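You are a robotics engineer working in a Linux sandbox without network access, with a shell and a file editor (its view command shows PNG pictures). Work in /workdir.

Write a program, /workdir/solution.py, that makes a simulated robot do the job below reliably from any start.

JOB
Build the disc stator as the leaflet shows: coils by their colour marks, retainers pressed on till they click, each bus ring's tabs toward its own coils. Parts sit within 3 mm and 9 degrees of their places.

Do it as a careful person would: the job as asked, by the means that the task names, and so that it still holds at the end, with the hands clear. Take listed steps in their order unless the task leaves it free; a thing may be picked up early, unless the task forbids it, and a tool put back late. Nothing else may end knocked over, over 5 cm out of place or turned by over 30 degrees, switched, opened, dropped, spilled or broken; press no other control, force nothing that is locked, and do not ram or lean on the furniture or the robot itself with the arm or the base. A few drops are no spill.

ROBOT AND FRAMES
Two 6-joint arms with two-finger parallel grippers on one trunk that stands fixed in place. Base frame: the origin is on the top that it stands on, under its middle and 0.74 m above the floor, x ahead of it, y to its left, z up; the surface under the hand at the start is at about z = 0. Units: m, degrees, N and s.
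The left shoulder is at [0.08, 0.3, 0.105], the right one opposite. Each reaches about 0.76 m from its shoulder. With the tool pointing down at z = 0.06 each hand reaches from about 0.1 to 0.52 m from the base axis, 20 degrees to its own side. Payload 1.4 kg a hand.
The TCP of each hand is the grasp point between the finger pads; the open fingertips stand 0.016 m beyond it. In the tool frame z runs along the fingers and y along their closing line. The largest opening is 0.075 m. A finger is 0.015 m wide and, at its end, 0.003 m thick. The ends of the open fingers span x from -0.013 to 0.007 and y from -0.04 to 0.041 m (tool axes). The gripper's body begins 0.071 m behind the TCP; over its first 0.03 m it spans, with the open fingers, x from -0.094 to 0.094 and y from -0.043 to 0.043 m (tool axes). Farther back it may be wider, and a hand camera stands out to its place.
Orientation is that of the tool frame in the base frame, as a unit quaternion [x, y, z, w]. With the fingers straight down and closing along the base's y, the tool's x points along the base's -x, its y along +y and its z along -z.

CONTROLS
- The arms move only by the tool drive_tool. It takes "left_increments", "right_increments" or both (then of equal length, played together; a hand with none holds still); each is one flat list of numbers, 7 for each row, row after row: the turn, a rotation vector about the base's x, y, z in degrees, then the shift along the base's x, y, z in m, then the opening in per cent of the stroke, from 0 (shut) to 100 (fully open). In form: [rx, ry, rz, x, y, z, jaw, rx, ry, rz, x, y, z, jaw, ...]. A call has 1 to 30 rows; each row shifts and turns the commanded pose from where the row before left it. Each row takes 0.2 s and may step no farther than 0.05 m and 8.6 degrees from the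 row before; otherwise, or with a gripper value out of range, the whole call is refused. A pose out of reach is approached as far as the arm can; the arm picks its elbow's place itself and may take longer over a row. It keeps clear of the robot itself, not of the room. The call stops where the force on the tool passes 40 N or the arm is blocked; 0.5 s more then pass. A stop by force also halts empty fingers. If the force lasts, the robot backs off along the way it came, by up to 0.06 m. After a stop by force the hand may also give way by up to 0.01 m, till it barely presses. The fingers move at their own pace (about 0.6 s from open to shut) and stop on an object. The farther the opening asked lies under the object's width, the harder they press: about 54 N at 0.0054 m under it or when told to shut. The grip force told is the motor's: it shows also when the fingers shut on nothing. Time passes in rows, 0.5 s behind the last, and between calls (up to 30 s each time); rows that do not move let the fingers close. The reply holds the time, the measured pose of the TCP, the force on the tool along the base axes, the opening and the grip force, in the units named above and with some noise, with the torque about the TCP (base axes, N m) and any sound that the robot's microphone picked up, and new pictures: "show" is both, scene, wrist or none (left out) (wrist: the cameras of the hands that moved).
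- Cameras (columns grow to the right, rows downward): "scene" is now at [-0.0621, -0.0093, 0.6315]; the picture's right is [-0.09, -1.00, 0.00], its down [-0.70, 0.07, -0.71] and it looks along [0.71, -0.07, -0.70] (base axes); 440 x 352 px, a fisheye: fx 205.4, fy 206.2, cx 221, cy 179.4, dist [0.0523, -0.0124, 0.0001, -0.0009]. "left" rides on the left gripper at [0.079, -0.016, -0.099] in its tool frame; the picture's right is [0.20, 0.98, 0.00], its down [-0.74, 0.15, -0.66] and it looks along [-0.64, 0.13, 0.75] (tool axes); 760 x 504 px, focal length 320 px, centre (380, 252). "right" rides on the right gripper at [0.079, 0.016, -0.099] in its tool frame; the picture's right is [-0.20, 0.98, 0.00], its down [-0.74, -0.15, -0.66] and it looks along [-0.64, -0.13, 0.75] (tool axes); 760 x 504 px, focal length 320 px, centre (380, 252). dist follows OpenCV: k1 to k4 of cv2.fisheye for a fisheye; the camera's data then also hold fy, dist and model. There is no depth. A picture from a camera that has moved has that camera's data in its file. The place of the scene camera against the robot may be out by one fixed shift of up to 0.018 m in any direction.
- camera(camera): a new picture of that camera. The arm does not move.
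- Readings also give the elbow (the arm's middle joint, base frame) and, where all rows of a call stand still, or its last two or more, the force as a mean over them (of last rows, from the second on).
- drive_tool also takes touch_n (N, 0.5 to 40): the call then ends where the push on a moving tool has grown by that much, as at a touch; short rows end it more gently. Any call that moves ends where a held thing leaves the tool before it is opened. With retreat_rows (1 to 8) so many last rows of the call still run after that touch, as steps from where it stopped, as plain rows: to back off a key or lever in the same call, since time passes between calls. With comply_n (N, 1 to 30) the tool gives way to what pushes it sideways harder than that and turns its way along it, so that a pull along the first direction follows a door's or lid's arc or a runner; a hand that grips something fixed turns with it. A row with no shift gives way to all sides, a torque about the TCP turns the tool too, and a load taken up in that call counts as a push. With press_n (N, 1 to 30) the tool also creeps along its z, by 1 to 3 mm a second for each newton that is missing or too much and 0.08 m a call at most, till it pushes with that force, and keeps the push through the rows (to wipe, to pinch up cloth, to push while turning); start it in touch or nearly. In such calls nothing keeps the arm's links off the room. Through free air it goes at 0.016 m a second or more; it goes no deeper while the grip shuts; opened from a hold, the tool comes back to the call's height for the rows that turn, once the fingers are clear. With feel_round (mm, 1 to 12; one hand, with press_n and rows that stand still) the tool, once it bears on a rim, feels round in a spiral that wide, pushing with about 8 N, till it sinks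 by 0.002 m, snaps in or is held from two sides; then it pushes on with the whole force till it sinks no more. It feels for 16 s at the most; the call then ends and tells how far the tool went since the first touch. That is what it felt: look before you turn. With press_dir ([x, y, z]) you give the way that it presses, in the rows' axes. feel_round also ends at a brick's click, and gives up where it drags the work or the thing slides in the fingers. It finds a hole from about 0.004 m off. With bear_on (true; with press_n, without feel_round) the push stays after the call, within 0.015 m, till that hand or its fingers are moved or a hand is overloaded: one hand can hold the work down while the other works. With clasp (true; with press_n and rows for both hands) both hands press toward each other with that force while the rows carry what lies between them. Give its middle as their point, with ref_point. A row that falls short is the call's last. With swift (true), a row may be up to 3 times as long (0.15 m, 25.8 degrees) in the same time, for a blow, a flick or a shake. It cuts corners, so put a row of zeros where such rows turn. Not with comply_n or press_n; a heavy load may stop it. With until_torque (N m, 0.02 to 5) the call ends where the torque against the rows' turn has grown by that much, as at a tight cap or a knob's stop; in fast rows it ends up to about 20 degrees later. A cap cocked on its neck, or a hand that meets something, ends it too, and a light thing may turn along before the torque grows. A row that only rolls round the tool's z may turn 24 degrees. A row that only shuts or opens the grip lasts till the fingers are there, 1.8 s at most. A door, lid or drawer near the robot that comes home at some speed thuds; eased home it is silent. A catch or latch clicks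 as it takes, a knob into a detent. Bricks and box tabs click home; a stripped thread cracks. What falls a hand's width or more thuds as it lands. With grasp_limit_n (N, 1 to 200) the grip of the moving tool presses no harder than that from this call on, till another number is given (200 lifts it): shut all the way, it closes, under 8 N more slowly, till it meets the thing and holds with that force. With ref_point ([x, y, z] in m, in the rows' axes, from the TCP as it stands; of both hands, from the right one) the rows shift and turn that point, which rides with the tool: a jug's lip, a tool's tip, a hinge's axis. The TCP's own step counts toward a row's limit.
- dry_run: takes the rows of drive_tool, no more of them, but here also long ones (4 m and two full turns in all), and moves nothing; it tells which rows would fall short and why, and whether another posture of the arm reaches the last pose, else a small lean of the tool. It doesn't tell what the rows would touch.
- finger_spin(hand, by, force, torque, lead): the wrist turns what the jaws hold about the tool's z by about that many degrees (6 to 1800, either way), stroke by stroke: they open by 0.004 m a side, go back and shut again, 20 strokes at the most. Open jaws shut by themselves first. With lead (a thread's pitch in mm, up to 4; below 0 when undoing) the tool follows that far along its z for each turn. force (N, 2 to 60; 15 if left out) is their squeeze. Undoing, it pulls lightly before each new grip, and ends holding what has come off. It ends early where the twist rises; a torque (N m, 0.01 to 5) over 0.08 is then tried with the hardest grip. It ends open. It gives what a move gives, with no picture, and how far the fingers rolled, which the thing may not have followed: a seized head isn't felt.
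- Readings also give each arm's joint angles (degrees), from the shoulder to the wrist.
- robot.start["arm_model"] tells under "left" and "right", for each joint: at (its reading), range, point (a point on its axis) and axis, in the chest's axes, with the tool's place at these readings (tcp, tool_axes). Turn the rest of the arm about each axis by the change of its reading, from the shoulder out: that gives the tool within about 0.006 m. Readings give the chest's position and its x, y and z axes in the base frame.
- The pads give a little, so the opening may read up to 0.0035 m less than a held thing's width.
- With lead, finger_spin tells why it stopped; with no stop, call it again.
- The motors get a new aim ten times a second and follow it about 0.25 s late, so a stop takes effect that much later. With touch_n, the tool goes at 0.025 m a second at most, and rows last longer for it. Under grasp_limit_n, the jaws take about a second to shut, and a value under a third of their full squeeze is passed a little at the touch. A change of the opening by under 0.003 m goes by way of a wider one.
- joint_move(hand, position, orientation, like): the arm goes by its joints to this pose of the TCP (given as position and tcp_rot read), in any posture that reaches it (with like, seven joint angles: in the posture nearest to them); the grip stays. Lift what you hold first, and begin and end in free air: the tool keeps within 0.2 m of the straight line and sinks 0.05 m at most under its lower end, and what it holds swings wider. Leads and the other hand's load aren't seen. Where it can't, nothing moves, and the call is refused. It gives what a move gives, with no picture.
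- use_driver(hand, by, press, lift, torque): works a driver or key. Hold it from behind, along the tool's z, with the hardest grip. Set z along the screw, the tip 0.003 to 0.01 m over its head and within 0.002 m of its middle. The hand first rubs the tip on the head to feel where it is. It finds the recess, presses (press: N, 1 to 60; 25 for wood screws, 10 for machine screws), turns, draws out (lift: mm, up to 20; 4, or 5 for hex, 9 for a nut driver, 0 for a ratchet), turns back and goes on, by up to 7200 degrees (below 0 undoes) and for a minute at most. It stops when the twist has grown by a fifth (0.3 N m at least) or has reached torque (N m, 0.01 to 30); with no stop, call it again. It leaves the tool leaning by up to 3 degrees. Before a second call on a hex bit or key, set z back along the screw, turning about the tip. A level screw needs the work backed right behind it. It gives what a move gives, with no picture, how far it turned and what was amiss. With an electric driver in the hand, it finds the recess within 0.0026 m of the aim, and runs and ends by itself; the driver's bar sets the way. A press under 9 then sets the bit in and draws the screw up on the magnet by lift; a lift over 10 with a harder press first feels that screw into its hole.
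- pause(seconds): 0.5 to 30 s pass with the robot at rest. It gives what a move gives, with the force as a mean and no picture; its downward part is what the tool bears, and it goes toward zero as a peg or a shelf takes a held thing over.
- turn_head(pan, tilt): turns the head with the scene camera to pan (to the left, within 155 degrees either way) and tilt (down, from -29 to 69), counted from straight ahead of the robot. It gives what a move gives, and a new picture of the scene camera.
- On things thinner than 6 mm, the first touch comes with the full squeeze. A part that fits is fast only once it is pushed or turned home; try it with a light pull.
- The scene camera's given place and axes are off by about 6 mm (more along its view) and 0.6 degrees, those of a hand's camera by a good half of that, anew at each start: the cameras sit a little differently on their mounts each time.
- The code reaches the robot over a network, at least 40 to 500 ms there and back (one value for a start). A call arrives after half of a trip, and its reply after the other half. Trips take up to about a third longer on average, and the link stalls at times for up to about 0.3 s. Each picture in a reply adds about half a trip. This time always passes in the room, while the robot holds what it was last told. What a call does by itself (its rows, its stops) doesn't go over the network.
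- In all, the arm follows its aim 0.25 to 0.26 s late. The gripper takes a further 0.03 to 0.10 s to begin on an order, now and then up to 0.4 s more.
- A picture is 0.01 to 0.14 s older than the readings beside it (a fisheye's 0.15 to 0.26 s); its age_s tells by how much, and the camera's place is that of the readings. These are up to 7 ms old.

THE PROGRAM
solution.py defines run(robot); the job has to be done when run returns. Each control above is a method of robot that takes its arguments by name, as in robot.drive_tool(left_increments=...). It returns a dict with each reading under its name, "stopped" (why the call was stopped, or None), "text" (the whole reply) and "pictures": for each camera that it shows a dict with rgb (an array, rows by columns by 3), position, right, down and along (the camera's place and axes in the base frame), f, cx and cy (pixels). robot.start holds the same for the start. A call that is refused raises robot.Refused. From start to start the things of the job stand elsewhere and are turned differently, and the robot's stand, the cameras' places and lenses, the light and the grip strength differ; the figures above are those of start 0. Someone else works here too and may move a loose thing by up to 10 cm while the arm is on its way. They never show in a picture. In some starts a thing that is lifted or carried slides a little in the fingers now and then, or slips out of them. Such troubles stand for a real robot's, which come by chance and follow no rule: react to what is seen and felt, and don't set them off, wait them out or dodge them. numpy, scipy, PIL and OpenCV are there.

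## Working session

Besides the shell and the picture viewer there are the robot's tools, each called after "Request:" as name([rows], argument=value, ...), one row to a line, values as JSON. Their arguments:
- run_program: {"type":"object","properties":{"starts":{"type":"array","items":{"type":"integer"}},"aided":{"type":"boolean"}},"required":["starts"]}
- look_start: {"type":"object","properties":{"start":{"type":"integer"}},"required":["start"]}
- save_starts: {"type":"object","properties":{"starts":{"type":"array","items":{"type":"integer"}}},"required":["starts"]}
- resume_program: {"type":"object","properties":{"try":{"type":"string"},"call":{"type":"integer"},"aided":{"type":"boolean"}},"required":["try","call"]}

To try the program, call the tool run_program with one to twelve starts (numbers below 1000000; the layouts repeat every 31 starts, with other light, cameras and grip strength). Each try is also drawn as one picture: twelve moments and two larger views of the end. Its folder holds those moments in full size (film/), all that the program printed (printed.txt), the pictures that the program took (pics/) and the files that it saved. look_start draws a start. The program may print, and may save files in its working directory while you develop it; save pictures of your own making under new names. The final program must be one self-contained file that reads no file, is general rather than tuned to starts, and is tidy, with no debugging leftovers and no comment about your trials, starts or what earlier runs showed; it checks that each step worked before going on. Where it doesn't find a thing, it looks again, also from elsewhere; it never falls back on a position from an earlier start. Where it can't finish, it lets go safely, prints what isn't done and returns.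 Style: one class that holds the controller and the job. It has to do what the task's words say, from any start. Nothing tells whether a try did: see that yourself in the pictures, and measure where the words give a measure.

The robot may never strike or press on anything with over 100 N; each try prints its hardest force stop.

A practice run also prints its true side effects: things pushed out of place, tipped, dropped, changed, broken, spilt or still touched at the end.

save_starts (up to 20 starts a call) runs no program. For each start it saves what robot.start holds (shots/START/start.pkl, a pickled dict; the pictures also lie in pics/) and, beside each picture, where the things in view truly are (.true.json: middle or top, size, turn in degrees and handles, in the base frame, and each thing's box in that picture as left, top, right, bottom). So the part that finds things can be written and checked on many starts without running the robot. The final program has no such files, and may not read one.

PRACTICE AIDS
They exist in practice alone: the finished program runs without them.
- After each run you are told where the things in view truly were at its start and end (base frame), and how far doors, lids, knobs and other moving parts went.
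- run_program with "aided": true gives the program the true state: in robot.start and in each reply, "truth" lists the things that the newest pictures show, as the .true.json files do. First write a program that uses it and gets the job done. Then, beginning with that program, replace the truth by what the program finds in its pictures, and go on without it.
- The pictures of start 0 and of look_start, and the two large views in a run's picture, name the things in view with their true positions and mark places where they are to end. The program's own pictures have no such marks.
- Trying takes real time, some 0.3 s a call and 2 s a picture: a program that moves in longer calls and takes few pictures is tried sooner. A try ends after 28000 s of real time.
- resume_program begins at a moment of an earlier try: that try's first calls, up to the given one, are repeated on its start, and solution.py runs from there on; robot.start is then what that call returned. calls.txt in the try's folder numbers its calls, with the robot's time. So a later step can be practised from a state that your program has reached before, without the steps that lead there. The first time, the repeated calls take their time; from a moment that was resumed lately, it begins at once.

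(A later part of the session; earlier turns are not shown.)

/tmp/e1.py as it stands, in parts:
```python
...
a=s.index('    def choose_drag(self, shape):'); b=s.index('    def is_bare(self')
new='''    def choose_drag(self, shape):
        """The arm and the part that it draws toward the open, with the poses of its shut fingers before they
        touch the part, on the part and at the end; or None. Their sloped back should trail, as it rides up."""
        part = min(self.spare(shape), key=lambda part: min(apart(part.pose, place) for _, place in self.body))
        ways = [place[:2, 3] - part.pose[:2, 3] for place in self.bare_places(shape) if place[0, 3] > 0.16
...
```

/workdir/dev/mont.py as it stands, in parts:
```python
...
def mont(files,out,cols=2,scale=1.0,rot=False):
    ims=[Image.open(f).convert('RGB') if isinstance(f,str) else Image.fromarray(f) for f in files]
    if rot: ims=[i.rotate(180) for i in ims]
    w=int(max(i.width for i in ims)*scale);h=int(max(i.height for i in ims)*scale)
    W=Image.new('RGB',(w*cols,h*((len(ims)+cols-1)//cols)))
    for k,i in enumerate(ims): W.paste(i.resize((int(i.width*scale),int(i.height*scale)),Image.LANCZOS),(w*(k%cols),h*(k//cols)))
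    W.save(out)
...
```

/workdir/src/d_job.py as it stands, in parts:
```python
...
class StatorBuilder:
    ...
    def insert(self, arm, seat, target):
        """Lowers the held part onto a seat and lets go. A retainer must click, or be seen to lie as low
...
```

Request:
run_program(starts=[200,201,202,203,204,205,206,207,208,209,210,211])

```text
start 200: the program ran to its end; ended at 722 s after 513 calls; force stops 0; side effects: none; picture: runs/048_start200/film.png
truly, at the start (base frame, m): red coil middle [0.298, 0.229, 0.016], turned -46.0 degrees; yellow coil middle [0.522, 0.117, 0.016], turned -11.0 degrees; blue coil middle [0.188, 0.266, 0.016], turned 33.0 degrees; blue coil middle [0.442, 0.254, 0.016], turned 105.0 degrees; red coil middle [0.42, 0.315, 0.016], turned 79.0 degrees; yellow coil middle [0.33, 0.442, 0.016], turned -110.0 degrees; red bus ring middle [0.433, -0.249, 0.004], turned 158.0 degrees; yellow bus ring middle [0.442, -0.332, 0.004], turned 20.0 degrees; blue bus ring middle [0.337, -0.215, 0.004], turned -120.0 degrees; coil retainer middle [0.162, 0.006, 0.006], turned -64.0 degrees; coil retainer middle [0.262, -0.133, 0.006], turned 169.0 degrees; coil retainer middle [0.353, -0.047, 0.006], turned -15.0 degrees; coil retainer middle [0.408, -0.128, 0.006], turned 35.0 degrees; coil retainer middle [0.419, -0.066, 0.006], turned 59.0 degrees; coil retainer middle [0.483, -0.124, 0.006], turned -107.0 degrees; stator yoke middle [0.32, 0.08, 0.034], turned -90.0 degrees
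truly, at the end (base frame, m): red coil middle [0.321, 0.029, 0.026], turned -90.0 degrees; yellow coil middle [0.364, 0.054, 0.026], turned -30.0 degrees; blue coil middle [0.276, 0.054, 0.026], turned -150.0 degrees; blue coil middle [0.365, 0.105, 0.026], turned 30.0 degrees; red coil middle [0.32, 0.132, 0.026], turned 90.0 degrees; yellow coil middle [0.276, 0.105, 0.026], turned 150.0 degrees; red bus ring middle [0.32, 0.08, 0.041], turned -90.0 degrees; yellow bus ring middle [0.32, 0.08, 0.049], turned -30.0 degrees; blue bus ring middle [0.32, 0.08, 0.057], turned -150.0 degrees; coil retainer middle [0.32, 0.131, 0.04], turned -63.0 degrees; coil retainer middle [0.276, 0.054, 0.04], turned -106.0 degrees; coil retainer middle [0.276, 0.105, 0.04], turned 109.0 degrees; coil retainer middle [0.32, 0.029, 0.04], turned 26.0 degrees; coil retainer middle [0.364, 0.054, 0.04], turned -72.0 degrees; stator yoke middle [0.32, 0.08, 0.034], turned -90.0 degrees
Fitted a red coil.
Fitted a red coil.
Fitted a yellow coil.
Planning afresh for a yellow coil: it does not go onto its seat.
Fitted a yellow coil.
Fitted a blue coil.
Fitted a blue coil.
Fitted a retainer.
Fitted a retainer.
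Fitted a retainer.
Fitted a retainer.
Fitted a retainer.
Fitted a retainer.
Fitted a red bus ring.
Fitted a yellow bus ring.
Fitted a blue bus ring.
The stator is built.

start 201: the program ran to its end; ended at 812 s after 488 calls; force stops 0; side effects: none; picture: runs/048_start201/film.png
truly, at the start (base frame, m): red coil middle [0.227, 0.252, 0.016], turned -57.0 degrees; yellow coil middle [0.371, 0.328, 0.016], turned -112.0 degrees; blue coil middle [0.47, 0.169, 0.016], turned 120.0 degrees; red coil middle [0.415, 0.253, 0.016], turned 149.0 degrees; yellow coil middle [0.328, 0.41, 0.016], turned 65.0 degrees; red bus ring middle [0.409, -0.234, 0.004], turned 58.0 degrees; yellow bus ring middle [0.346, -0.353, 0.004], turned 175.0 degrees; blue bus ring middle [0.152, -0.212, 0.004], turned 112.0 degrees; coil retainer middle [0.197, -0.091, 0.006], turned -8.0 degrees; coil retainer middle [0.221, -0.151, 0.006], turned -70.0 degrees; coil retainer middle [0.248, -0.087, 0.006], turned -174.0 degrees; coil retainer middle [0.461, -0.023, 0.006], turned 169.0 degrees; coil retainer middle [0.42, -0.141, 0.006], turned -70.0 degrees; coil retainer middle [0.505, -0.188, 0.006], turned 8.0 degrees; stator yoke middle [0.32, 0.08, 0.034], turned -90.0 degrees; leaflet middle [0.647, 0.2, 0.133], turned -84.0 degrees
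truly, at the end (base frame, m): red coil middle [0.321, 0.029, 0.026], turned -90.0 degrees; yellow coil middle [0.364, 0.055, 0.026], turned -30.0 degrees; blue coil middle [0.364, 0.105, 0.026], turned 30.0 degrees; blue coil middle [0.276, 0.054, 0.026], turned -150.0 degrees; red coil middle [0.32, 0.131, 0.026], turned 90.0 degrees; yellow coil middle [0.276, 0.106, 0.026], turned 150.0 degrees; red bus ring middle [0.32, 0.08, 0.041], turned 90.0 degrees; yellow bus ring middle [0.32, 0.08, 0.049], turned 150.0 degrees; blue bus ring middle [0.32, 0.08, 0.057], turned -150.0 degrees; coil retainer middle [0.32, 0.131, 0.04], turned -78.0 degrees; coil retainer middle [0.276, 0.055, 0.04], turned 15.0 degrees; coil retainer middle [0.276, 0.106, 0.04], turned 123.0 degrees; coil retainer middle [0.364, 0.106, 0.04], turned 171.0 degrees; coil retainer middle [0.364, 0.055, 0.04], turned -130.0 degrees; coil retainer middle [0.32, 0.029, 0.04], turned 174.0 degrees; stator yoke middle [0.32, 0.08, 0.034], turned -90.0 degrees
Fitted a red coil.
Fitted a red coil.
Fitted a yellow coil.
Fitted a yellow coil.
Fitted a blue coil.
Fitted a blue coil.
Fitted a retainer.
Fitted a retainer.
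Fitted a retainer.
Fitted a retainer.
Fitted a retainer.
Fitted a retainer.
Fitted a red bus ring.
Fitted a yellow bus ring.
Planning afresh for a blue bus ring: the arm was held up on its way.
Fitted a blue bus ring.
The stator is built.

start 202: the program ran to its end; ended at 738 s after 548 calls; force stops 0; side effects: none; picture: runs/048_start202/film.png
truly, at the start (base frame, m): red coil middle [0.301, 0.41, 0.016], turned 167.0 degrees; yellow coil middle [0.367, 0.483, 0.016], turned -26.0 degrees; blue coil middle [0.27, 0.529, 0.016], turned -159.0 degrees; blue coil middle [0.383, 0.399, 0.016], turned 102.0 degrees; red coil middle [0.454, 0.359, 0.016], turned 180.0 degrees; yellow coil middle [0.46, 0.52, 0.016], turned -124.0 degrees; red bus ring middle [0.425, -0.225, 0.004], turned 20.0 degrees; yellow bus ring middle [0.458, -0.327, 0.004], turned -57.0 degrees; blue bus ring middle [0.295, -0.171, 0.004], turned 26.0 degrees; coil retainer middle [0.116, 0.061, 0.006], turned 7.0 degrees; coil retainer middle [0.168, -0.008, 0.006], turned -5.0 degrees; coil retainer middle [0.316, 0.034, 0.006], turned -35.0 degrees; coil retainer middle [0.224, 0.003, 0.006], turned 3.0 degrees; coil retainer middle [0.386, -0.038, 0.006], turned 171.0 degrees; coil retainer middle [0.45, -0.017, 0.006], turned 115.0 degrees; stator yoke middle [0.32, 0.18, 0.034], turned -90.0 degrees
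truly, at the end (base frame, m): red coil middle [0.32, 0.231, 0.026], turned 90.0 degrees; yellow coil middle [0.276, 0.205, 0.026], turned 151.0 degrees; blue coil middle [0.276, 0.154, 0.026], turned -150.0 degrees; blue coil middle [0.364, 0.205, 0.026], turned 30.0 degrees; red coil middle [0.321, 0.129, 0.026], turned -90.0 degrees; yellow coil middle [0.364, 0.155, 0.026], turned -30.0 degrees; red bus ring middle [0.32, 0.18, 0.041], turned 90.0 degrees; yellow bus ring middle [0.32, 0.18, 0.049], turned -30.0 degrees; blue bus ring middle [0.32, 0.18, 0.057], turned -148.0 degrees; coil retainer middle [0.32, 0.231, 0.04], turned 126.0 degrees; coil retainer middle [0.276, 0.206, 0.04], turned 61.0 degrees; coil retainer middle [0.32, 0.129, 0.04], turned -31.0 degrees; coil retainer middle [0.276, 0.155, 0.04], turned -59.0 degrees; coil retainer middle [0.364, 0.154, 0.04], turned -67.0 degrees; coil retainer middle [0.364, 0.205, 0.04], turned -63.0 degrees; stator yoke middle [0.32, 0.18, 0.034], turned -90.0 degrees
Fitted a red coil.
Fitted a red coil.
Fitted a yellow coil.
Fitted a yellow coil.
Planning afresh for a blue coil: it slipped out of the fingers.
Fitted a blue coil.
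Planning afresh for a blue coil: it is no longer as it lay.
Planning afresh for a blue coil: it is no longer as it lay.
Planning afresh for a blue coil: it slipped out of the fingers.
Fitted a blue coil.
Fitted a retainer.
Planning afresh for a retainer: it is no longer as it lay.
Fitted a retainer.
Fitted a retainer.
Fitted a retainer.
Fitted a retainer.
Fitted a retainer.
Fitted a red bus ring.
Fitted a yellow bus ring.
Fitted a blue bus ring.
The stator is built.

start 203: the program ran to its end; ended at 764 s after 513 calls; force stops 0; side effects: none; picture: runs/048_start203/film.png
truly, at the start (base frame, m): red coil middle [0.227, 0.355, 0.016], turned 96.0 degrees; yellow coil middle [0.048, 0.461, 0.016], turned -62.0 degrees; blue coil middle [0.383, 0.391, 0.016], turned -127.0 degrees; red coil middle [0.479, 0.374, 0.016], turned -76.0 degrees; yellow coil middle [0.458, 0.527, 0.016], turned 78.0 degrees; red bus ring middle [0.502, -0.165, 0.004], turned -140.0 degrees; yellow bus ring middle [0.181, -0.312, 0.004], turned -136.0 degrees; blue bus ring middle [0.132, -0.17, 0.004], turned -35.0 degrees; coil retainer middle [0.184, -0.012, 0.006], turned -117.0 degrees; coil retainer middle [0.088, -0.069, 0.006], turned 106.0 degrees; coil retainer middle [0.361, -0.017, 0.006], turned -154.0 degrees; coil retainer middle [0.348, -0.081, 0.006], turned -5.0 degrees; coil retainer middle [0.276, -0.074, 0.006], turned -25.0 degrees; coil retainer middle [0.416, 0.002, 0.006], turned 178.0 degrees; stator yoke middle [0.27, 0.13, 0.034], turned -90.0 degrees; leaflet middle [0.587, 0.117, 0.133], turned -86.0 degrees
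truly, at the end (base frame, m): red coil middle [0.27, 0.181, 0.026], turned 90.0 degrees; yellow coil middle [0.226, 0.155, 0.026], turned 150.0 degrees; blue coil middle [0.315, 0.156, 0.026], turned 30.0 degrees; blue coil middle [0.226, 0.104, 0.026], turned -150.0 degrees; red coil middle [0.271, 0.079, 0.026], turned -90.0 degrees; yellow coil middle [0.314, 0.104, 0.026], turned -30.0 degrees; red bus ring middle [0.27, 0.13, 0.041], turned -90.0 degrees; yellow bus ring middle [0.27, 0.13, 0.049], turned 150.0 degrees; blue bus ring middle [0.27, 0.13, 0.057], turned 30.0 degrees; coil retainer middle [0.27, 0.181, 0.04], turned 62.0 degrees; coil retainer middle [0.27, 0.079, 0.04], turned -25.0 degrees; coil retainer middle [0.226, 0.104, 0.04], turned -154.0 degrees; coil retainer middle [0.314, 0.155, 0.04], turned 158.0 degrees; coil retainer middle [0.226, 0.155, 0.04], turned 94.0 degrees; coil retainer middle [0.314, 0.104, 0.04], turned -64.0 degrees; stator yoke middle [0.27, 0.13, 0.034], turned -90.0 degrees
Fitted a red coil.
Fitted a red coil.
Fitted a yellow coil.
Fitted a yellow coil.
Fitted a blue coil.
Fitted a blue coil.
Fitted a retainer.
Fitted a retainer.
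Fitted a retainer.
Fitted a retainer.
Fitted a retainer.
Fitted a retainer.
Fitted a red bus ring.
Fitted a yellow bus ring.
Fitted a blue bus ring.
The stator is built.

start 204: the program ran to its end; ended at 916 s after 537 calls; force stops 0; side effects: none; picture: runs/048_start204/film.png
truly, at the start (base frame, m): red coil middle [0.287, 0.238, 0.016], turned -156.0 degrees; yellow coil middle [0.315, 0.327, 0.016], turned -66.0 degrees; blue coil middle [0.204, 0.473, 0.016], turned 83.0 degrees; blue coil middle [0.444, 0.187, 0.016], turned 30.0 degrees; red coil middle [0.474, 0.345, 0.016], turned 136.0 degrees; yellow coil middle [0.301, 0.475, 0.016], turned 31.0 degrees; red bus ring middle [0.41, -0.247, 0.004], turned 21.0 degrees; yellow bus ring middle [0.375, -0.39, 0.004], turned -9.0 degrees; blue bus ring middle [0.251, -0.246, 0.004], turned 37.0 degrees; coil retainer middle [0.171, -0.046, 0.006], turned 30.0 degrees; coil retainer middle [0.157, -0.117, 0.006], turned 156.0 degrees; coil retainer middle [0.356, -0.073, 0.006], turned 126.0 degrees; coil retainer middle [0.287, -0.072, 0.006], turned -171.0 degrees; coil retainer middle [0.451, -0.044, 0.006], turned 45.0 degrees; coil retainer middle [0.411, -0.129, 0.006], turned -39.0 degrees; stator yoke middle [0.27, 0.08, 0.034], turned -90.0 degrees
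truly, at the end (base frame, m): red coil middle [0.271, 0.029, 0.026], turned -90.0 degrees; yellow coil middle [0.226, 0.105, 0.026], turned 150.0 degrees; blue coil middle [0.314, 0.105, 0.026], turned 30.0 degrees; blue coil middle [0.226, 0.054, 0.026], turned -150.0 degrees; red coil middle [0.271, 0.131, 0.026], turned 90.0 degrees; yellow coil middle [0.313, 0.054, 0.026], turned -30.0 degrees; red bus ring middle [0.27, 0.08, 0.041], turned -90.0 degrees; blue bus ring middle [0.27, 0.08, 0.057], turned 30.0 degrees; coil retainer middle [0.226, 0.054, 0.04], turned 88.0 degrees; coil retainer middle [0.226, 0.105, 0.04], turned 41.0 degrees; coil retainer middle [0.314, 0.054, 0.04], turned 151.0 degrees; coil retainer middle [0.27, 0.029, 0.04], turned -177.0 degrees; coil retainer middle [0.314, 0.105, 0.04], turned -29.0 degrees; coil retainer middle [0.27, 0.131, 0.04], turned 96.0 degrees; stator yoke middle [0.27, 0.08, 0.034], turned -90.0 degrees
Fitted a red coil.
Fitted a red coil.
Planning afresh for a yellow coil: it slipped out of the fingers.
Fitted a yellow coil.
Fitted a yellow coil.
Fitted a blue coil.
Planning afresh for a blue coil: it slipped out of the fingers.
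Fitted a blue coil.
Fitted a retainer.
Fitted a retainer.
Fitted a retainer.
Fitted a retainer.
Fitted a retainer.
Fitted a retainer.
Planning afresh for a red bus ring: the hand cannot bring it onto that seat as it is held.
Fitted a red bus ring.
Fitted a yellow bus ring.
Fitted a blue bus ring.
The stator is built.

start 205: the program ran to its end; ended at 603 s after 459 calls; force stops 0; side effects: none; picture: runs/048_start205/film.png
truly, at the start (base frame, m): red coil middle [0.13, 0.185, 0.016], turned -83.0 degrees; blue coil middle [0.163, 0.455, 0.016], turned 15.0 degrees; blue coil middle [0.26, 0.247, 0.016], turned 22.0 degrees; red coil middle [0.43, 0.281, 0.016], turned -154.0 degrees; yellow coil middle [0.396, 0.367, 0.016], turned -173.0 degrees; red bus ring middle [0.421, -0.268, 0.004], turned -74.0 degrees; yellow bus ring middle [0.357, -0.371, 0.004], turned -90.0 degrees; blue bus ring middle [0.267, -0.319, 0.004], turned -78.0 degrees; coil retainer middle [0.142, 0.011, 0.006], turned 147.0 degrees; coil retainer middle [0.201, -0.167, 0.006], turned -51.0 degrees; coil retainer middle [0.313, -0.128, 0.006], turned 40.0 degrees; coil retainer middle [0.479, -0.058, 0.006], turned -22.0 degrees; coil retainer middle [0.387, -0.094, 0.006], turned 36.0 degrees; stator yoke middle [0.32, 0.08, 0.034], turned -90.0 degrees; leaflet middle [0.662, 0.115, 0.133], turned -88.0 degrees
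truly, at the end (base frame, m): red coil middle [0.321, 0.131, 0.026], turned 90.0 degrees; yellow coil middle [0.277, 0.106, 0.026], turned 150.0 degrees; blue coil middle [0.277, 0.054, 0.026], turned -150.0 degrees; blue coil middle [0.364, 0.105, 0.026], turned 30.0 degrees; red coil middle [0.321, 0.029, 0.026], turned -90.0 degrees; yellow coil middle [0.364, 0.054, 0.026], turned -30.0 degrees; blue bus ring middle [0.32, 0.08, 0.057], turned 30.0 degrees; coil retainer middle [0.32, 0.131, 0.04], turned 116.0 degrees; coil retainer middle [0.276, 0.054, 0.04], turned -65.0 degrees; coil retainer middle [0.364, 0.105, 0.04], turned -156.0 degrees; coil retainer middle [0.276, 0.105, 0.04], turned -80.0 degrees; coil retainer middle [0.32, 0.029, 0.04], turned 113.0 degrees; coil retainer middle [0.364, 0.054, 0.04], turned -23.0 degrees; stator yoke middle [0.32, 0.08, 0.034], turned -90.0 degrees
Fitted a red coil.
Fitted a red coil.
Fitted a yellow coil.
Fitted a yellow coil.
Fitted a blue coil.
Fitted a blue coil.
Fitted a retainer.
Fitted a retainer.
Fitted a retainer.
Fitted a retainer.
Planning afresh for a retainer: the hand cannot bring it onto that seat as it is held.
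Fitted a retainer.
Fitted a retainer.
Fitted a red bus ring.
Fitted a yellow bus ring.
Fitted a blue bus ring.
The stator is built.

start 206: the program ran to its end; ended at 701 s after 527 calls; force stops 0; side effects: none; picture: runs/048_start206/film.png
truly, at the start (base frame, m): red coil middle [0.294, 0.319, 0.016], turned -110.0 degrees; blue coil middle [0.287, 0.585, 0.016], turned 83.0 degrees; blue coil middle [0.471, 0.311, 0.016], turned 166.0 degrees; red coil middle [0.391, 0.38, 0.016], turned -24.0 degrees; yellow coil middle [0.437, 0.461, 0.016], turned 87.0 degrees; red bus ring middle [0.495, -0.166, 0.004], turned -72.0 degrees; yellow bus ring middle [0.323, -0.307, 0.004], turned 167.0 degrees; blue bus ring middle [0.194, -0.22, 0.004], turned 6.0 degrees; coil retainer middle [0.163, -0.028, 0.006], turned -109.0 degrees; coil retainer middle [0.17, 0.057, 0.006], turned -112.0 degrees; coil retainer middle [0.319, 0.005, 0.006], turned -170.0 degrees; coil retainer middle [0.256, -0.029, 0.006], turned -157.0 degrees; coil retainer middle [0.38, -0.039, 0.006], turned 173.0 degrees; coil retainer middle [0.341, -0.131, 0.006], turned -88.0 degrees; stator yoke middle [0.32, 0.18, 0.034], turned -90.0 degrees; leaflet middle [0.64, 0.259, 0.133], turned -84.0 degrees
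truly, at the end (base frame, m): red coil middle [0.32, 0.129, 0.026], turned -90.0 degrees; yellow coil middle [0.276, 0.206, 0.026], turned 150.0 degrees; blue coil middle [0.364, 0.205, 0.026], turned 30.0 degrees; blue coil middle [0.276, 0.154, 0.026], turned -150.0 degrees; red coil middle [0.321, 0.231, 0.026], turned 92.0 degrees; yellow coil middle [0.365, 0.154, 0.026], turned -30.0 degrees; red bus ring middle [0.32, 0.18, 0.041], turned -90.0 degrees; yellow bus ring middle [0.32, 0.18, 0.049], turned -30.0 degrees; blue bus ring middle [0.32, 0.18, 0.057], turned -150.0 degrees; coil retainer middle [0.276, 0.205, 0.04], turned -87.0 degrees; coil retainer middle [0.32, 0.231, 0.04], turned 75.0 degrees; coil retainer middle [0.32, 0.129, 0.04], turned -176.0 degrees; coil retainer middle [0.276, 0.154, 0.04], turned -165.0 degrees; coil retainer middle [0.364, 0.154, 0.04], turned -74.0 degrees; coil retainer middle [0.364, 0.205, 0.04], turned -115.0 degrees; stator yoke middle [0.32, 0.18, 0.034], turned -90.0 degrees
Fitted a red coil.
Fitted a red coil.
Fitted a yellow coil.
Fitted a yellow coil.
Fitted a blue coil.
Fitted a blue coil.
Fitted a retainer.
Fitted a retainer.
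Fitted a retainer.
Fitted a retainer.
Planning afresh for a retainer: it is no longer as it lay.
Fitted a retainer.
Fitted a retainer.
Fitted a red bus ring.
Fitted a yellow bus ring.
Fitted a blue bus ring.
The stator is built.

start 207: the program ran to its end; ended at 653 s after 453 calls; force stops 0; side effects: none; picture: runs/048_start207/film.png
truly, at the start (base frame, m): red coil middle [0.263, 0.229, 0.016], turned -78.0 degrees; yellow coil middle [0.232, 0.414, 0.016], turned -107.0 degrees; blue coil middle [0.318, 0.416, 0.016], turned 84.0 degrees; blue coil middle [0.418, 0.237, 0.016], turned -4.0 degrees; red coil middle [0.255, 0.323, 0.016], turned 69.0 degrees; yellow coil middle [0.482, 0.47, 0.016], turned 151.0 degrees; red bus ring middle [0.366, -0.223, 0.004], turned -178.0 degrees; yellow bus ring middle [0.235, -0.347, 0.004], turned -25.0 degrees; blue bus ring middle [0.272, -0.179, 0.004], turned 45.0 degrees; coil retainer middle [0.123, 0.052, 0.006], turned -98.0 degrees; coil retainer middle [0.291, -0.045, 0.006], turned -163.0 degrees; coil retainer middle [0.268, -0.098, 0.006], turned -162.0 degrees; coil retainer middle [0.364, -0.058, 0.006], turned -146.0 degrees; coil retainer middle [0.427, -0.045, 0.006], turned -53.0 degrees; coil retainer middle [0.433, -0.132, 0.006], turned -157.0 degrees; stator yoke middle [0.32, 0.08, 0.034], turned -90.0 degrees
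truly, at the end (base frame, m): red coil middle [0.321, 0.029, 0.026], turned -90.0 degrees; yellow coil middle [0.276, 0.105, 0.026], turned 150.0 degrees; blue coil middle [0.365, 0.106, 0.026], turned 30.0 degrees; blue coil middle [0.277, 0.054, 0.026], turned -150.0 degrees; red coil middle [0.321, 0.131, 0.026], turned 90.0 degrees; yellow coil middle [0.365, 0.054, 0.026], turned -30.0 degrees; blue bus ring middle [0.32, 0.08, 0.057], turned 30.0 degrees; coil retainer middle [0.32, 0.131, 0.04], turned -161.0 degrees; coil retainer middle [0.276, 0.055, 0.04], turned -75.0 degrees; coil retainer middle [0.276, 0.106, 0.04], turned 171.0 degrees; coil retainer middle [0.32, 0.029, 0.04], turned -159.0 degrees; coil retainer middle [0.364, 0.106, 0.04], turned -87.0 degrees; coil retainer middle [0.364, 0.055, 0.04], turned 87.0 degrees; stator yoke middle [0.32, 0.08, 0.034], turned -90.0 degrees
Fitted a red coil.
Fitted a red coil.
Fitted a yellow coil.
Fitted a yellow coil.
Fitted a blue coil.
Fitted a blue coil.
Fitted a retainer.
Planning afresh for a retainer: it is no longer as it lay.
Fitted a retainer.
Fitted a retainer.
Fitted a retainer.
Fitted a retainer.
Fitted a retainer.
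Fitted a red bus ring.
Fitted a yellow bus ring.
Fitted a blue bus ring.
The stator is built.

start 208: the program ran to its end; ended at 647 s after 477 calls; force stops 0; side effects: none; picture: runs/048_start208/film.png
truly, at the start (base frame, m): red coil middle [0.337, 0.234, 0.016], turned 0.0 degrees; yellow coil middle [0.211, 0.298, 0.016], turned -19.0 degrees; blue coil middle [0.332, 0.44, 0.016], turned -108.0 degrees; blue coil middle [0.428, 0.227, 0.016], turned -13.0 degrees; red coil middle [0.477, 0.389, 0.016], turned -130.0 degrees; yellow coil middle [0.378, 0.32, 0.016], turned 135.0 degrees; red bus ring middle [0.587, -0.208, 0.004], turned 112.0 degrees; yellow bus ring middle [0.412, -0.351, 0.004], turned -8.0 degrees; blue bus ring middle [0.288, -0.174, 0.004], turned -96.0 degrees; coil retainer middle [0.19, -0.004, 0.006], turned 25.0 degrees; coil retainer middle [0.082, -0.093, 0.006], turned 105.0 degrees; coil retainer middle [0.246, -0.045, 0.006], turned -158.0 degrees; coil retainer middle [0.379, -0.077, 0.006], turned 167.0 degrees; coil retainer middle [0.464, -0.118, 0.006], turned 164.0 degrees; coil retainer middle [0.37, -0.227, 0.006], turned -167.0 degrees; stator yoke middle [0.32, 0.08, 0.034], turned -90.0 degrees
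truly, at the end (base frame, m): red coil middle [0.321, 0.131, 0.026], turned 90.0 degrees; yellow coil middle [0.277, 0.106, 0.026], turned 150.0 degrees; blue coil middle [0.277, 0.054, 0.026], turned -150.0 degrees; blue coil middle [0.365, 0.105, 0.026], turned 31.0 degrees; red coil middle [0.32, 0.029, 0.026], turned -90.0 degrees; yellow coil middle [0.364, 0.054, 0.026], turned -30.0 degrees; red bus ring middle [0.32, 0.08, 0.041], turned 90.0 degrees; blue bus ring middle [0.32, 0.08, 0.057], turned -150.0 degrees; coil retainer middle [0.32, 0.131, 0.04], turned 13.0 degrees; coil retainer middle [0.364, 0.106, 0.04], turned -70.0 degrees; coil retainer middle [0.276, 0.106, 0.04], turned -97.0 degrees; coil retainer middle [0.276, 0.055, 0.04], turned 136.0 degrees; coil retainer middle [0.32, 0.029, 0.04], turned -164.0 degrees; coil retainer middle [0.364, 0.055, 0.04], turned -92.0 degrees; stator yoke middle [0.32, 0.08, 0.034], turned -90.0 degrees
Fitted a red coil.
Fitted a red coil.
Fitted a yellow coil.
Fitted a yellow coil.
Fitted a blue coil.
Fitted a blue coil.
Fitted a retainer.
Fitted a retainer.
Fitted a retainer.
Fitted a retainer.
Fitted a retainer.
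Fitted a retainer.
Fitted a red bus ring.
Fitted a yellow bus ring.
Fitted a blue bus ring.
The stator is built.

start 209: the program ran to its end; ended at 645 s after 476 calls; force stops 0; side effects: none; picture: runs/048_start209/film.png
truly, at the start (base frame, m): red coil middle [0.258, 0.32, 0.016], turned 166.0 degrees; yellow coil middle [0.295, 0.453, 0.016], turned 130.0 degrees; blue coil middle [0.298, 0.615, 0.016], turned 47.0 degrees; blue coil middle [0.349, 0.357, 0.016], turned -145.0 degrees; red coil middle [0.438, 0.431, 0.016], turned 38.0 degrees; yellow coil middle [0.477, 0.525, 0.016], turned -44.0 degrees; red bus ring middle [0.405, -0.131, 0.004], turned -28.0 degrees; yellow bus ring middle [0.33, -0.262, 0.004], turned 37.0 degrees; blue bus ring middle [0.132, -0.093, 0.004], turned -155.0 degrees; coil retainer middle [0.157, 0.048, 0.006], turned 75.0 degrees; coil retainer middle [0.205, -0.031, 0.006], turned -155.0 degrees; coil retainer middle [0.278, 0.007, 0.006], turned -45.0 degrees; coil retainer middle [0.26, -0.084, 0.006], turned -172.0 degrees; coil retainer middle [0.347, 0.043, 0.006], turned -4.0 degrees; coil retainer middle [0.429, -0.05, 0.006], turned 92.0 degrees; stator yoke middle [0.27, 0.18, 0.034], turned -90.0 degrees
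truly, at the end (base frame, m): red coil middle [0.27, 0.231, 0.026], turned 90.0 degrees; yellow coil middle [0.226, 0.206, 0.026], turned 150.0 degrees; blue coil middle [0.315, 0.206, 0.026], turned 30.0 degrees; blue coil middle [0.226, 0.154, 0.026], turned -150.0 degrees; red coil middle [0.271, 0.129, 0.026], turned -90.0 degrees; yellow coil middle [0.314, 0.155, 0.026], turned -30.0 degrees; red bus ring middle [0.27, 0.18, 0.041], turned 90.0 degrees; yellow bus ring middle [0.27, 0.18, 0.049], turned 150.0 degrees; blue bus ring middle [0.27, 0.18, 0.057], turned -150.0 degrees; coil retainer middle [0.27, 0.231, 0.04], turned -105.0 degrees; coil retainer middle [0.226, 0.206, 0.04], turned -102.0 degrees; coil retainer middle [0.226, 0.155, 0.04], turned -103.0 degrees; coil retainer middle [0.314, 0.155, 0.04], turned 124.0 degrees; coil retainer middle [0.27, 0.129, 0.04], turned -5.0 degrees; coil retainer middle [0.314, 0.206, 0.04], turned -88.0 degrees; stator yoke middle [0.27, 0.18, 0.034], turned -90.0 degrees
Fitted a red coil.
Fitted a red coil.
Fitted a yellow coil.
Fitted a yellow coil.
Fitted a blue coil.
Fitted a blue coil.
Fitted a retainer.
Fitted a retainer.
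Fitted a retainer.
Fitted a retainer.
Fitted a retainer.
Fitted a retainer.
Fitted a red bus ring.
Fitted a yellow bus ring.
Fitted a blue bus ring.
The stator is built.

start 210: the program ran to its end; ended at 634 s after 464 calls; force stops 0; side effects: none; picture: runs/048_start210/film.png
truly, at the start (base frame, m): red coil middle [0.32, 0.389, 0.016], turned 15.0 degrees; blue coil middle [0.219, 0.586, 0.016], turned 53.0 degrees; blue coil middle [0.396, 0.291, 0.016], turned 22.0 degrees; red coil middle [0.324, 0.47, 0.016], turned -144.0 degrees; red bus ring middle [0.391, -0.196, 0.004], turned -74.0 degrees; yellow bus ring middle [0.35, -0.375, 0.004], turned -19.0 degrees; blue bus ring middle [0.178, -0.206, 0.004], turned -124.0 degrees; coil retainer middle [0.18, 0.014, 0.006], turned 90.0 degrees; coil retainer middle [0.223, -0.053, 0.006], turned 155.0 degrees; coil retainer middle [0.413, 0.004, 0.006], turned 120.0 degrees; coil retainer middle [0.318, -0.091, 0.006], turned 157.0 degrees; coil retainer middle [0.486, 0.006, 0.006], turned 4.0 degrees; coil retainer middle [0.313, -0.014, 0.006], turned 171.0 degrees; stator yoke middle [0.32, 0.13, 0.034], turned -90.0 degrees; leaflet middle [0.633, 0.078, 0.133], turned -95.0 degrees
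truly, at the end (base frame, m): red coil middle [0.321, 0.181, 0.026], turned 90.0 degrees; yellow coil middle [0.275, 0.156, 0.026], turned 150.0 degrees; blue coil middle [0.364, 0.155, 0.026], turned 30.0 degrees; blue coil middle [0.277, 0.104, 0.026], turned -150.0 degrees; red coil middle [0.321, 0.079, 0.026], turned -90.0 degrees; yellow coil middle [0.364, 0.105, 0.026], turned -30.0 degrees; red bus ring middle [0.32, 0.13, 0.041], turned -91.0 degrees; yellow bus ring middle [0.32, 0.13, 0.049], turned -30.0 degrees; blue bus ring middle [0.32, 0.13, 0.057], turned 30.0 degrees; coil retainer middle [0.32, 0.181, 0.04], turned 90.0 degrees; coil retainer middle [0.276, 0.156, 0.04], turned -164.0 degrees; coil retainer middle [0.32, 0.079, 0.04], turned 169.0 degrees; coil retainer middle [0.364, 0.105, 0.04], turned -87.0 degrees; coil retainer middle [0.364, 0.156, 0.04], turned -173.0 degrees; coil retainer middle [0.276, 0.105, 0.04], turned 101.0 degrees; stator yoke middle [0.32, 0.13, 0.034], turned -90.0 degrees
Fitted a red coil.
Fitted a red coil.
Fitted a yellow coil.
Fitted a yellow coil.
Fitted a blue coil.
Fitted a blue coil.
Fitted a retainer.
Fitted a retainer.
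Fitted a retainer.
Fitted a retainer.
Fitted a retainer.
Fitted a retainer.
Fitted a red bus ring.
Fitted a yellow bus ring.
Fitted a blue bus ring.
The stator is built.

start 211: the program ran to its end; ended at 899 s after 557 calls; force stops 0; side effects: none; picture: runs/048_start211/film.png
truly, at the start (base frame, m): red coil middle [0.306, 0.235, 0.016], turned 94.0 degrees; yellow coil middle [0.337, 0.417, 0.016], turned -47.0 degrees; blue coil middle [0.403, 0.581, 0.016], turned -103.0 degrees; blue coil middle [0.351, 0.328, 0.016], turned -67.0 degrees; red coil middle [0.444, 0.397, 0.016], turned -89.0 degrees; yellow coil middle [0.507, 0.506, 0.016], turned 37.0 degrees; red bus ring middle [0.432, -0.284, 0.004], turned -94.0 degrees; yellow bus ring middle [0.228, -0.34, 0.004], turned 93.0 degrees; blue bus ring middle [0.331, -0.255, 0.004], turned -82.0 degrees; coil retainer middle [0.108, -0.031, 0.006], turned 123.0 degrees; coil retainer middle [0.127, -0.114, 0.006], turned -154.0 degrees; coil retainer middle [0.323, -0.059, 0.006], turned 161.0 degrees; coil retainer middle [0.267, -0.166, 0.006], turned -168.0 degrees; coil retainer middle [0.329, -0.113, 0.006], turned -136.0 degrees; coil retainer middle [0.437, -0.15, 0.006], turned -21.0 degrees; stator yoke middle [0.32, 0.08, 0.034], turned -90.0 degrees
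truly, at the end (base frame, m): red coil middle [0.32, 0.132, 0.026], turned 91.0 degrees; yellow coil middle [0.276, 0.105, 0.026], turned 150.0 degrees; blue coil middle [0.365, 0.105, 0.026], turned 30.0 degrees; blue coil middle [0.276, 0.054, 0.026], turned -150.0 degrees; red coil middle [0.321, 0.029, 0.026], turned -90.0 degrees; yellow coil middle [0.364, 0.054, 0.026], turned -30.0 degrees; red bus ring middle [0.32, 0.08, 0.041], turned -90.0 degrees; blue bus ring middle [0.32, 0.08, 0.057], turned 30.0 degrees; coil retainer middle [0.32, 0.029, 0.04], turned 33.0 degrees; coil retainer middle [0.276, 0.054, 0.04], turned -153.0 degrees; coil retainer middle [0.32, 0.131, 0.04], turned 12.0 degrees; coil retainer middle [0.276, 0.105, 0.04], turned -138.0 degrees; coil retainer middle [0.364, 0.054, 0.04], turned -113.0 degrees; coil retainer middle [0.364, 0.105, 0.04], turned -95.0 degrees; stator yoke middle [0.32, 0.08, 0.034], turned -90.0 degrees
Fitted a red coil.
Fitted a red coil.
Fitted a yellow coil.
Fitted a yellow coil.
Fitted a blue coil.
Fitted a blue coil.
Fitted a retainer.
Fitted a retainer.
Fitted a retainer.
Fitted a retainer.
Fitted a retainer.
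Fitted a retainer.
Planning afresh for a red bus ring: the hand cannot bring it onto that seat as it is held.
Fitted a red bus ring.
Fitted a yellow bus ring.
Fitted a blue bus ring.
The stator is built.
```

```bash
cd /workdir; ls runs/048_start200 runs/048_start200/film | head -40; cat > dev/endviews.py <<'EOF'
import sys,glob,os,json
sys.path.insert(0,'/workdir/dev'); from mont import mont
import numpy as np, cv2
from PIL import Image
out=[]
for run in sys.argv[1:]:
    fs=sorted((f for f in glob.glob(f'/workdir/runs/{run}/pics/*.png') if 'scene' not in f),key=lambda f:int(os.path.basename(f).split('_')[0]))
    im=np.array(Image.open(fs[-1]).convert('RGB'))[0:330,190:570]; im=cv2.resize(im,(532,462),interpolation=cv2.INTER_CUBIC)
    cv2.putText(im,run[-3:],(5,450),0,.9,(255,255,255),2); out.append(im)
mont(out,'/workdir/view/a.png',3)
EOF
python3 dev/endviews.py 048_start200 048_start204 048_start205 048_start207 048_start208 048_start211
```

```text
runs/048_start200:
calls.txt
film
film.png
pics
printed.txt
solution.py

runs/048_start200/film:
00_0s.png
01_34s.png
02_59s.png
03_94s.png
04_136s.png
05_172s.png
06_241s.png
07_299s.png
08_411s.png
09_564s.png
10_628s.png
11_722s.png
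```

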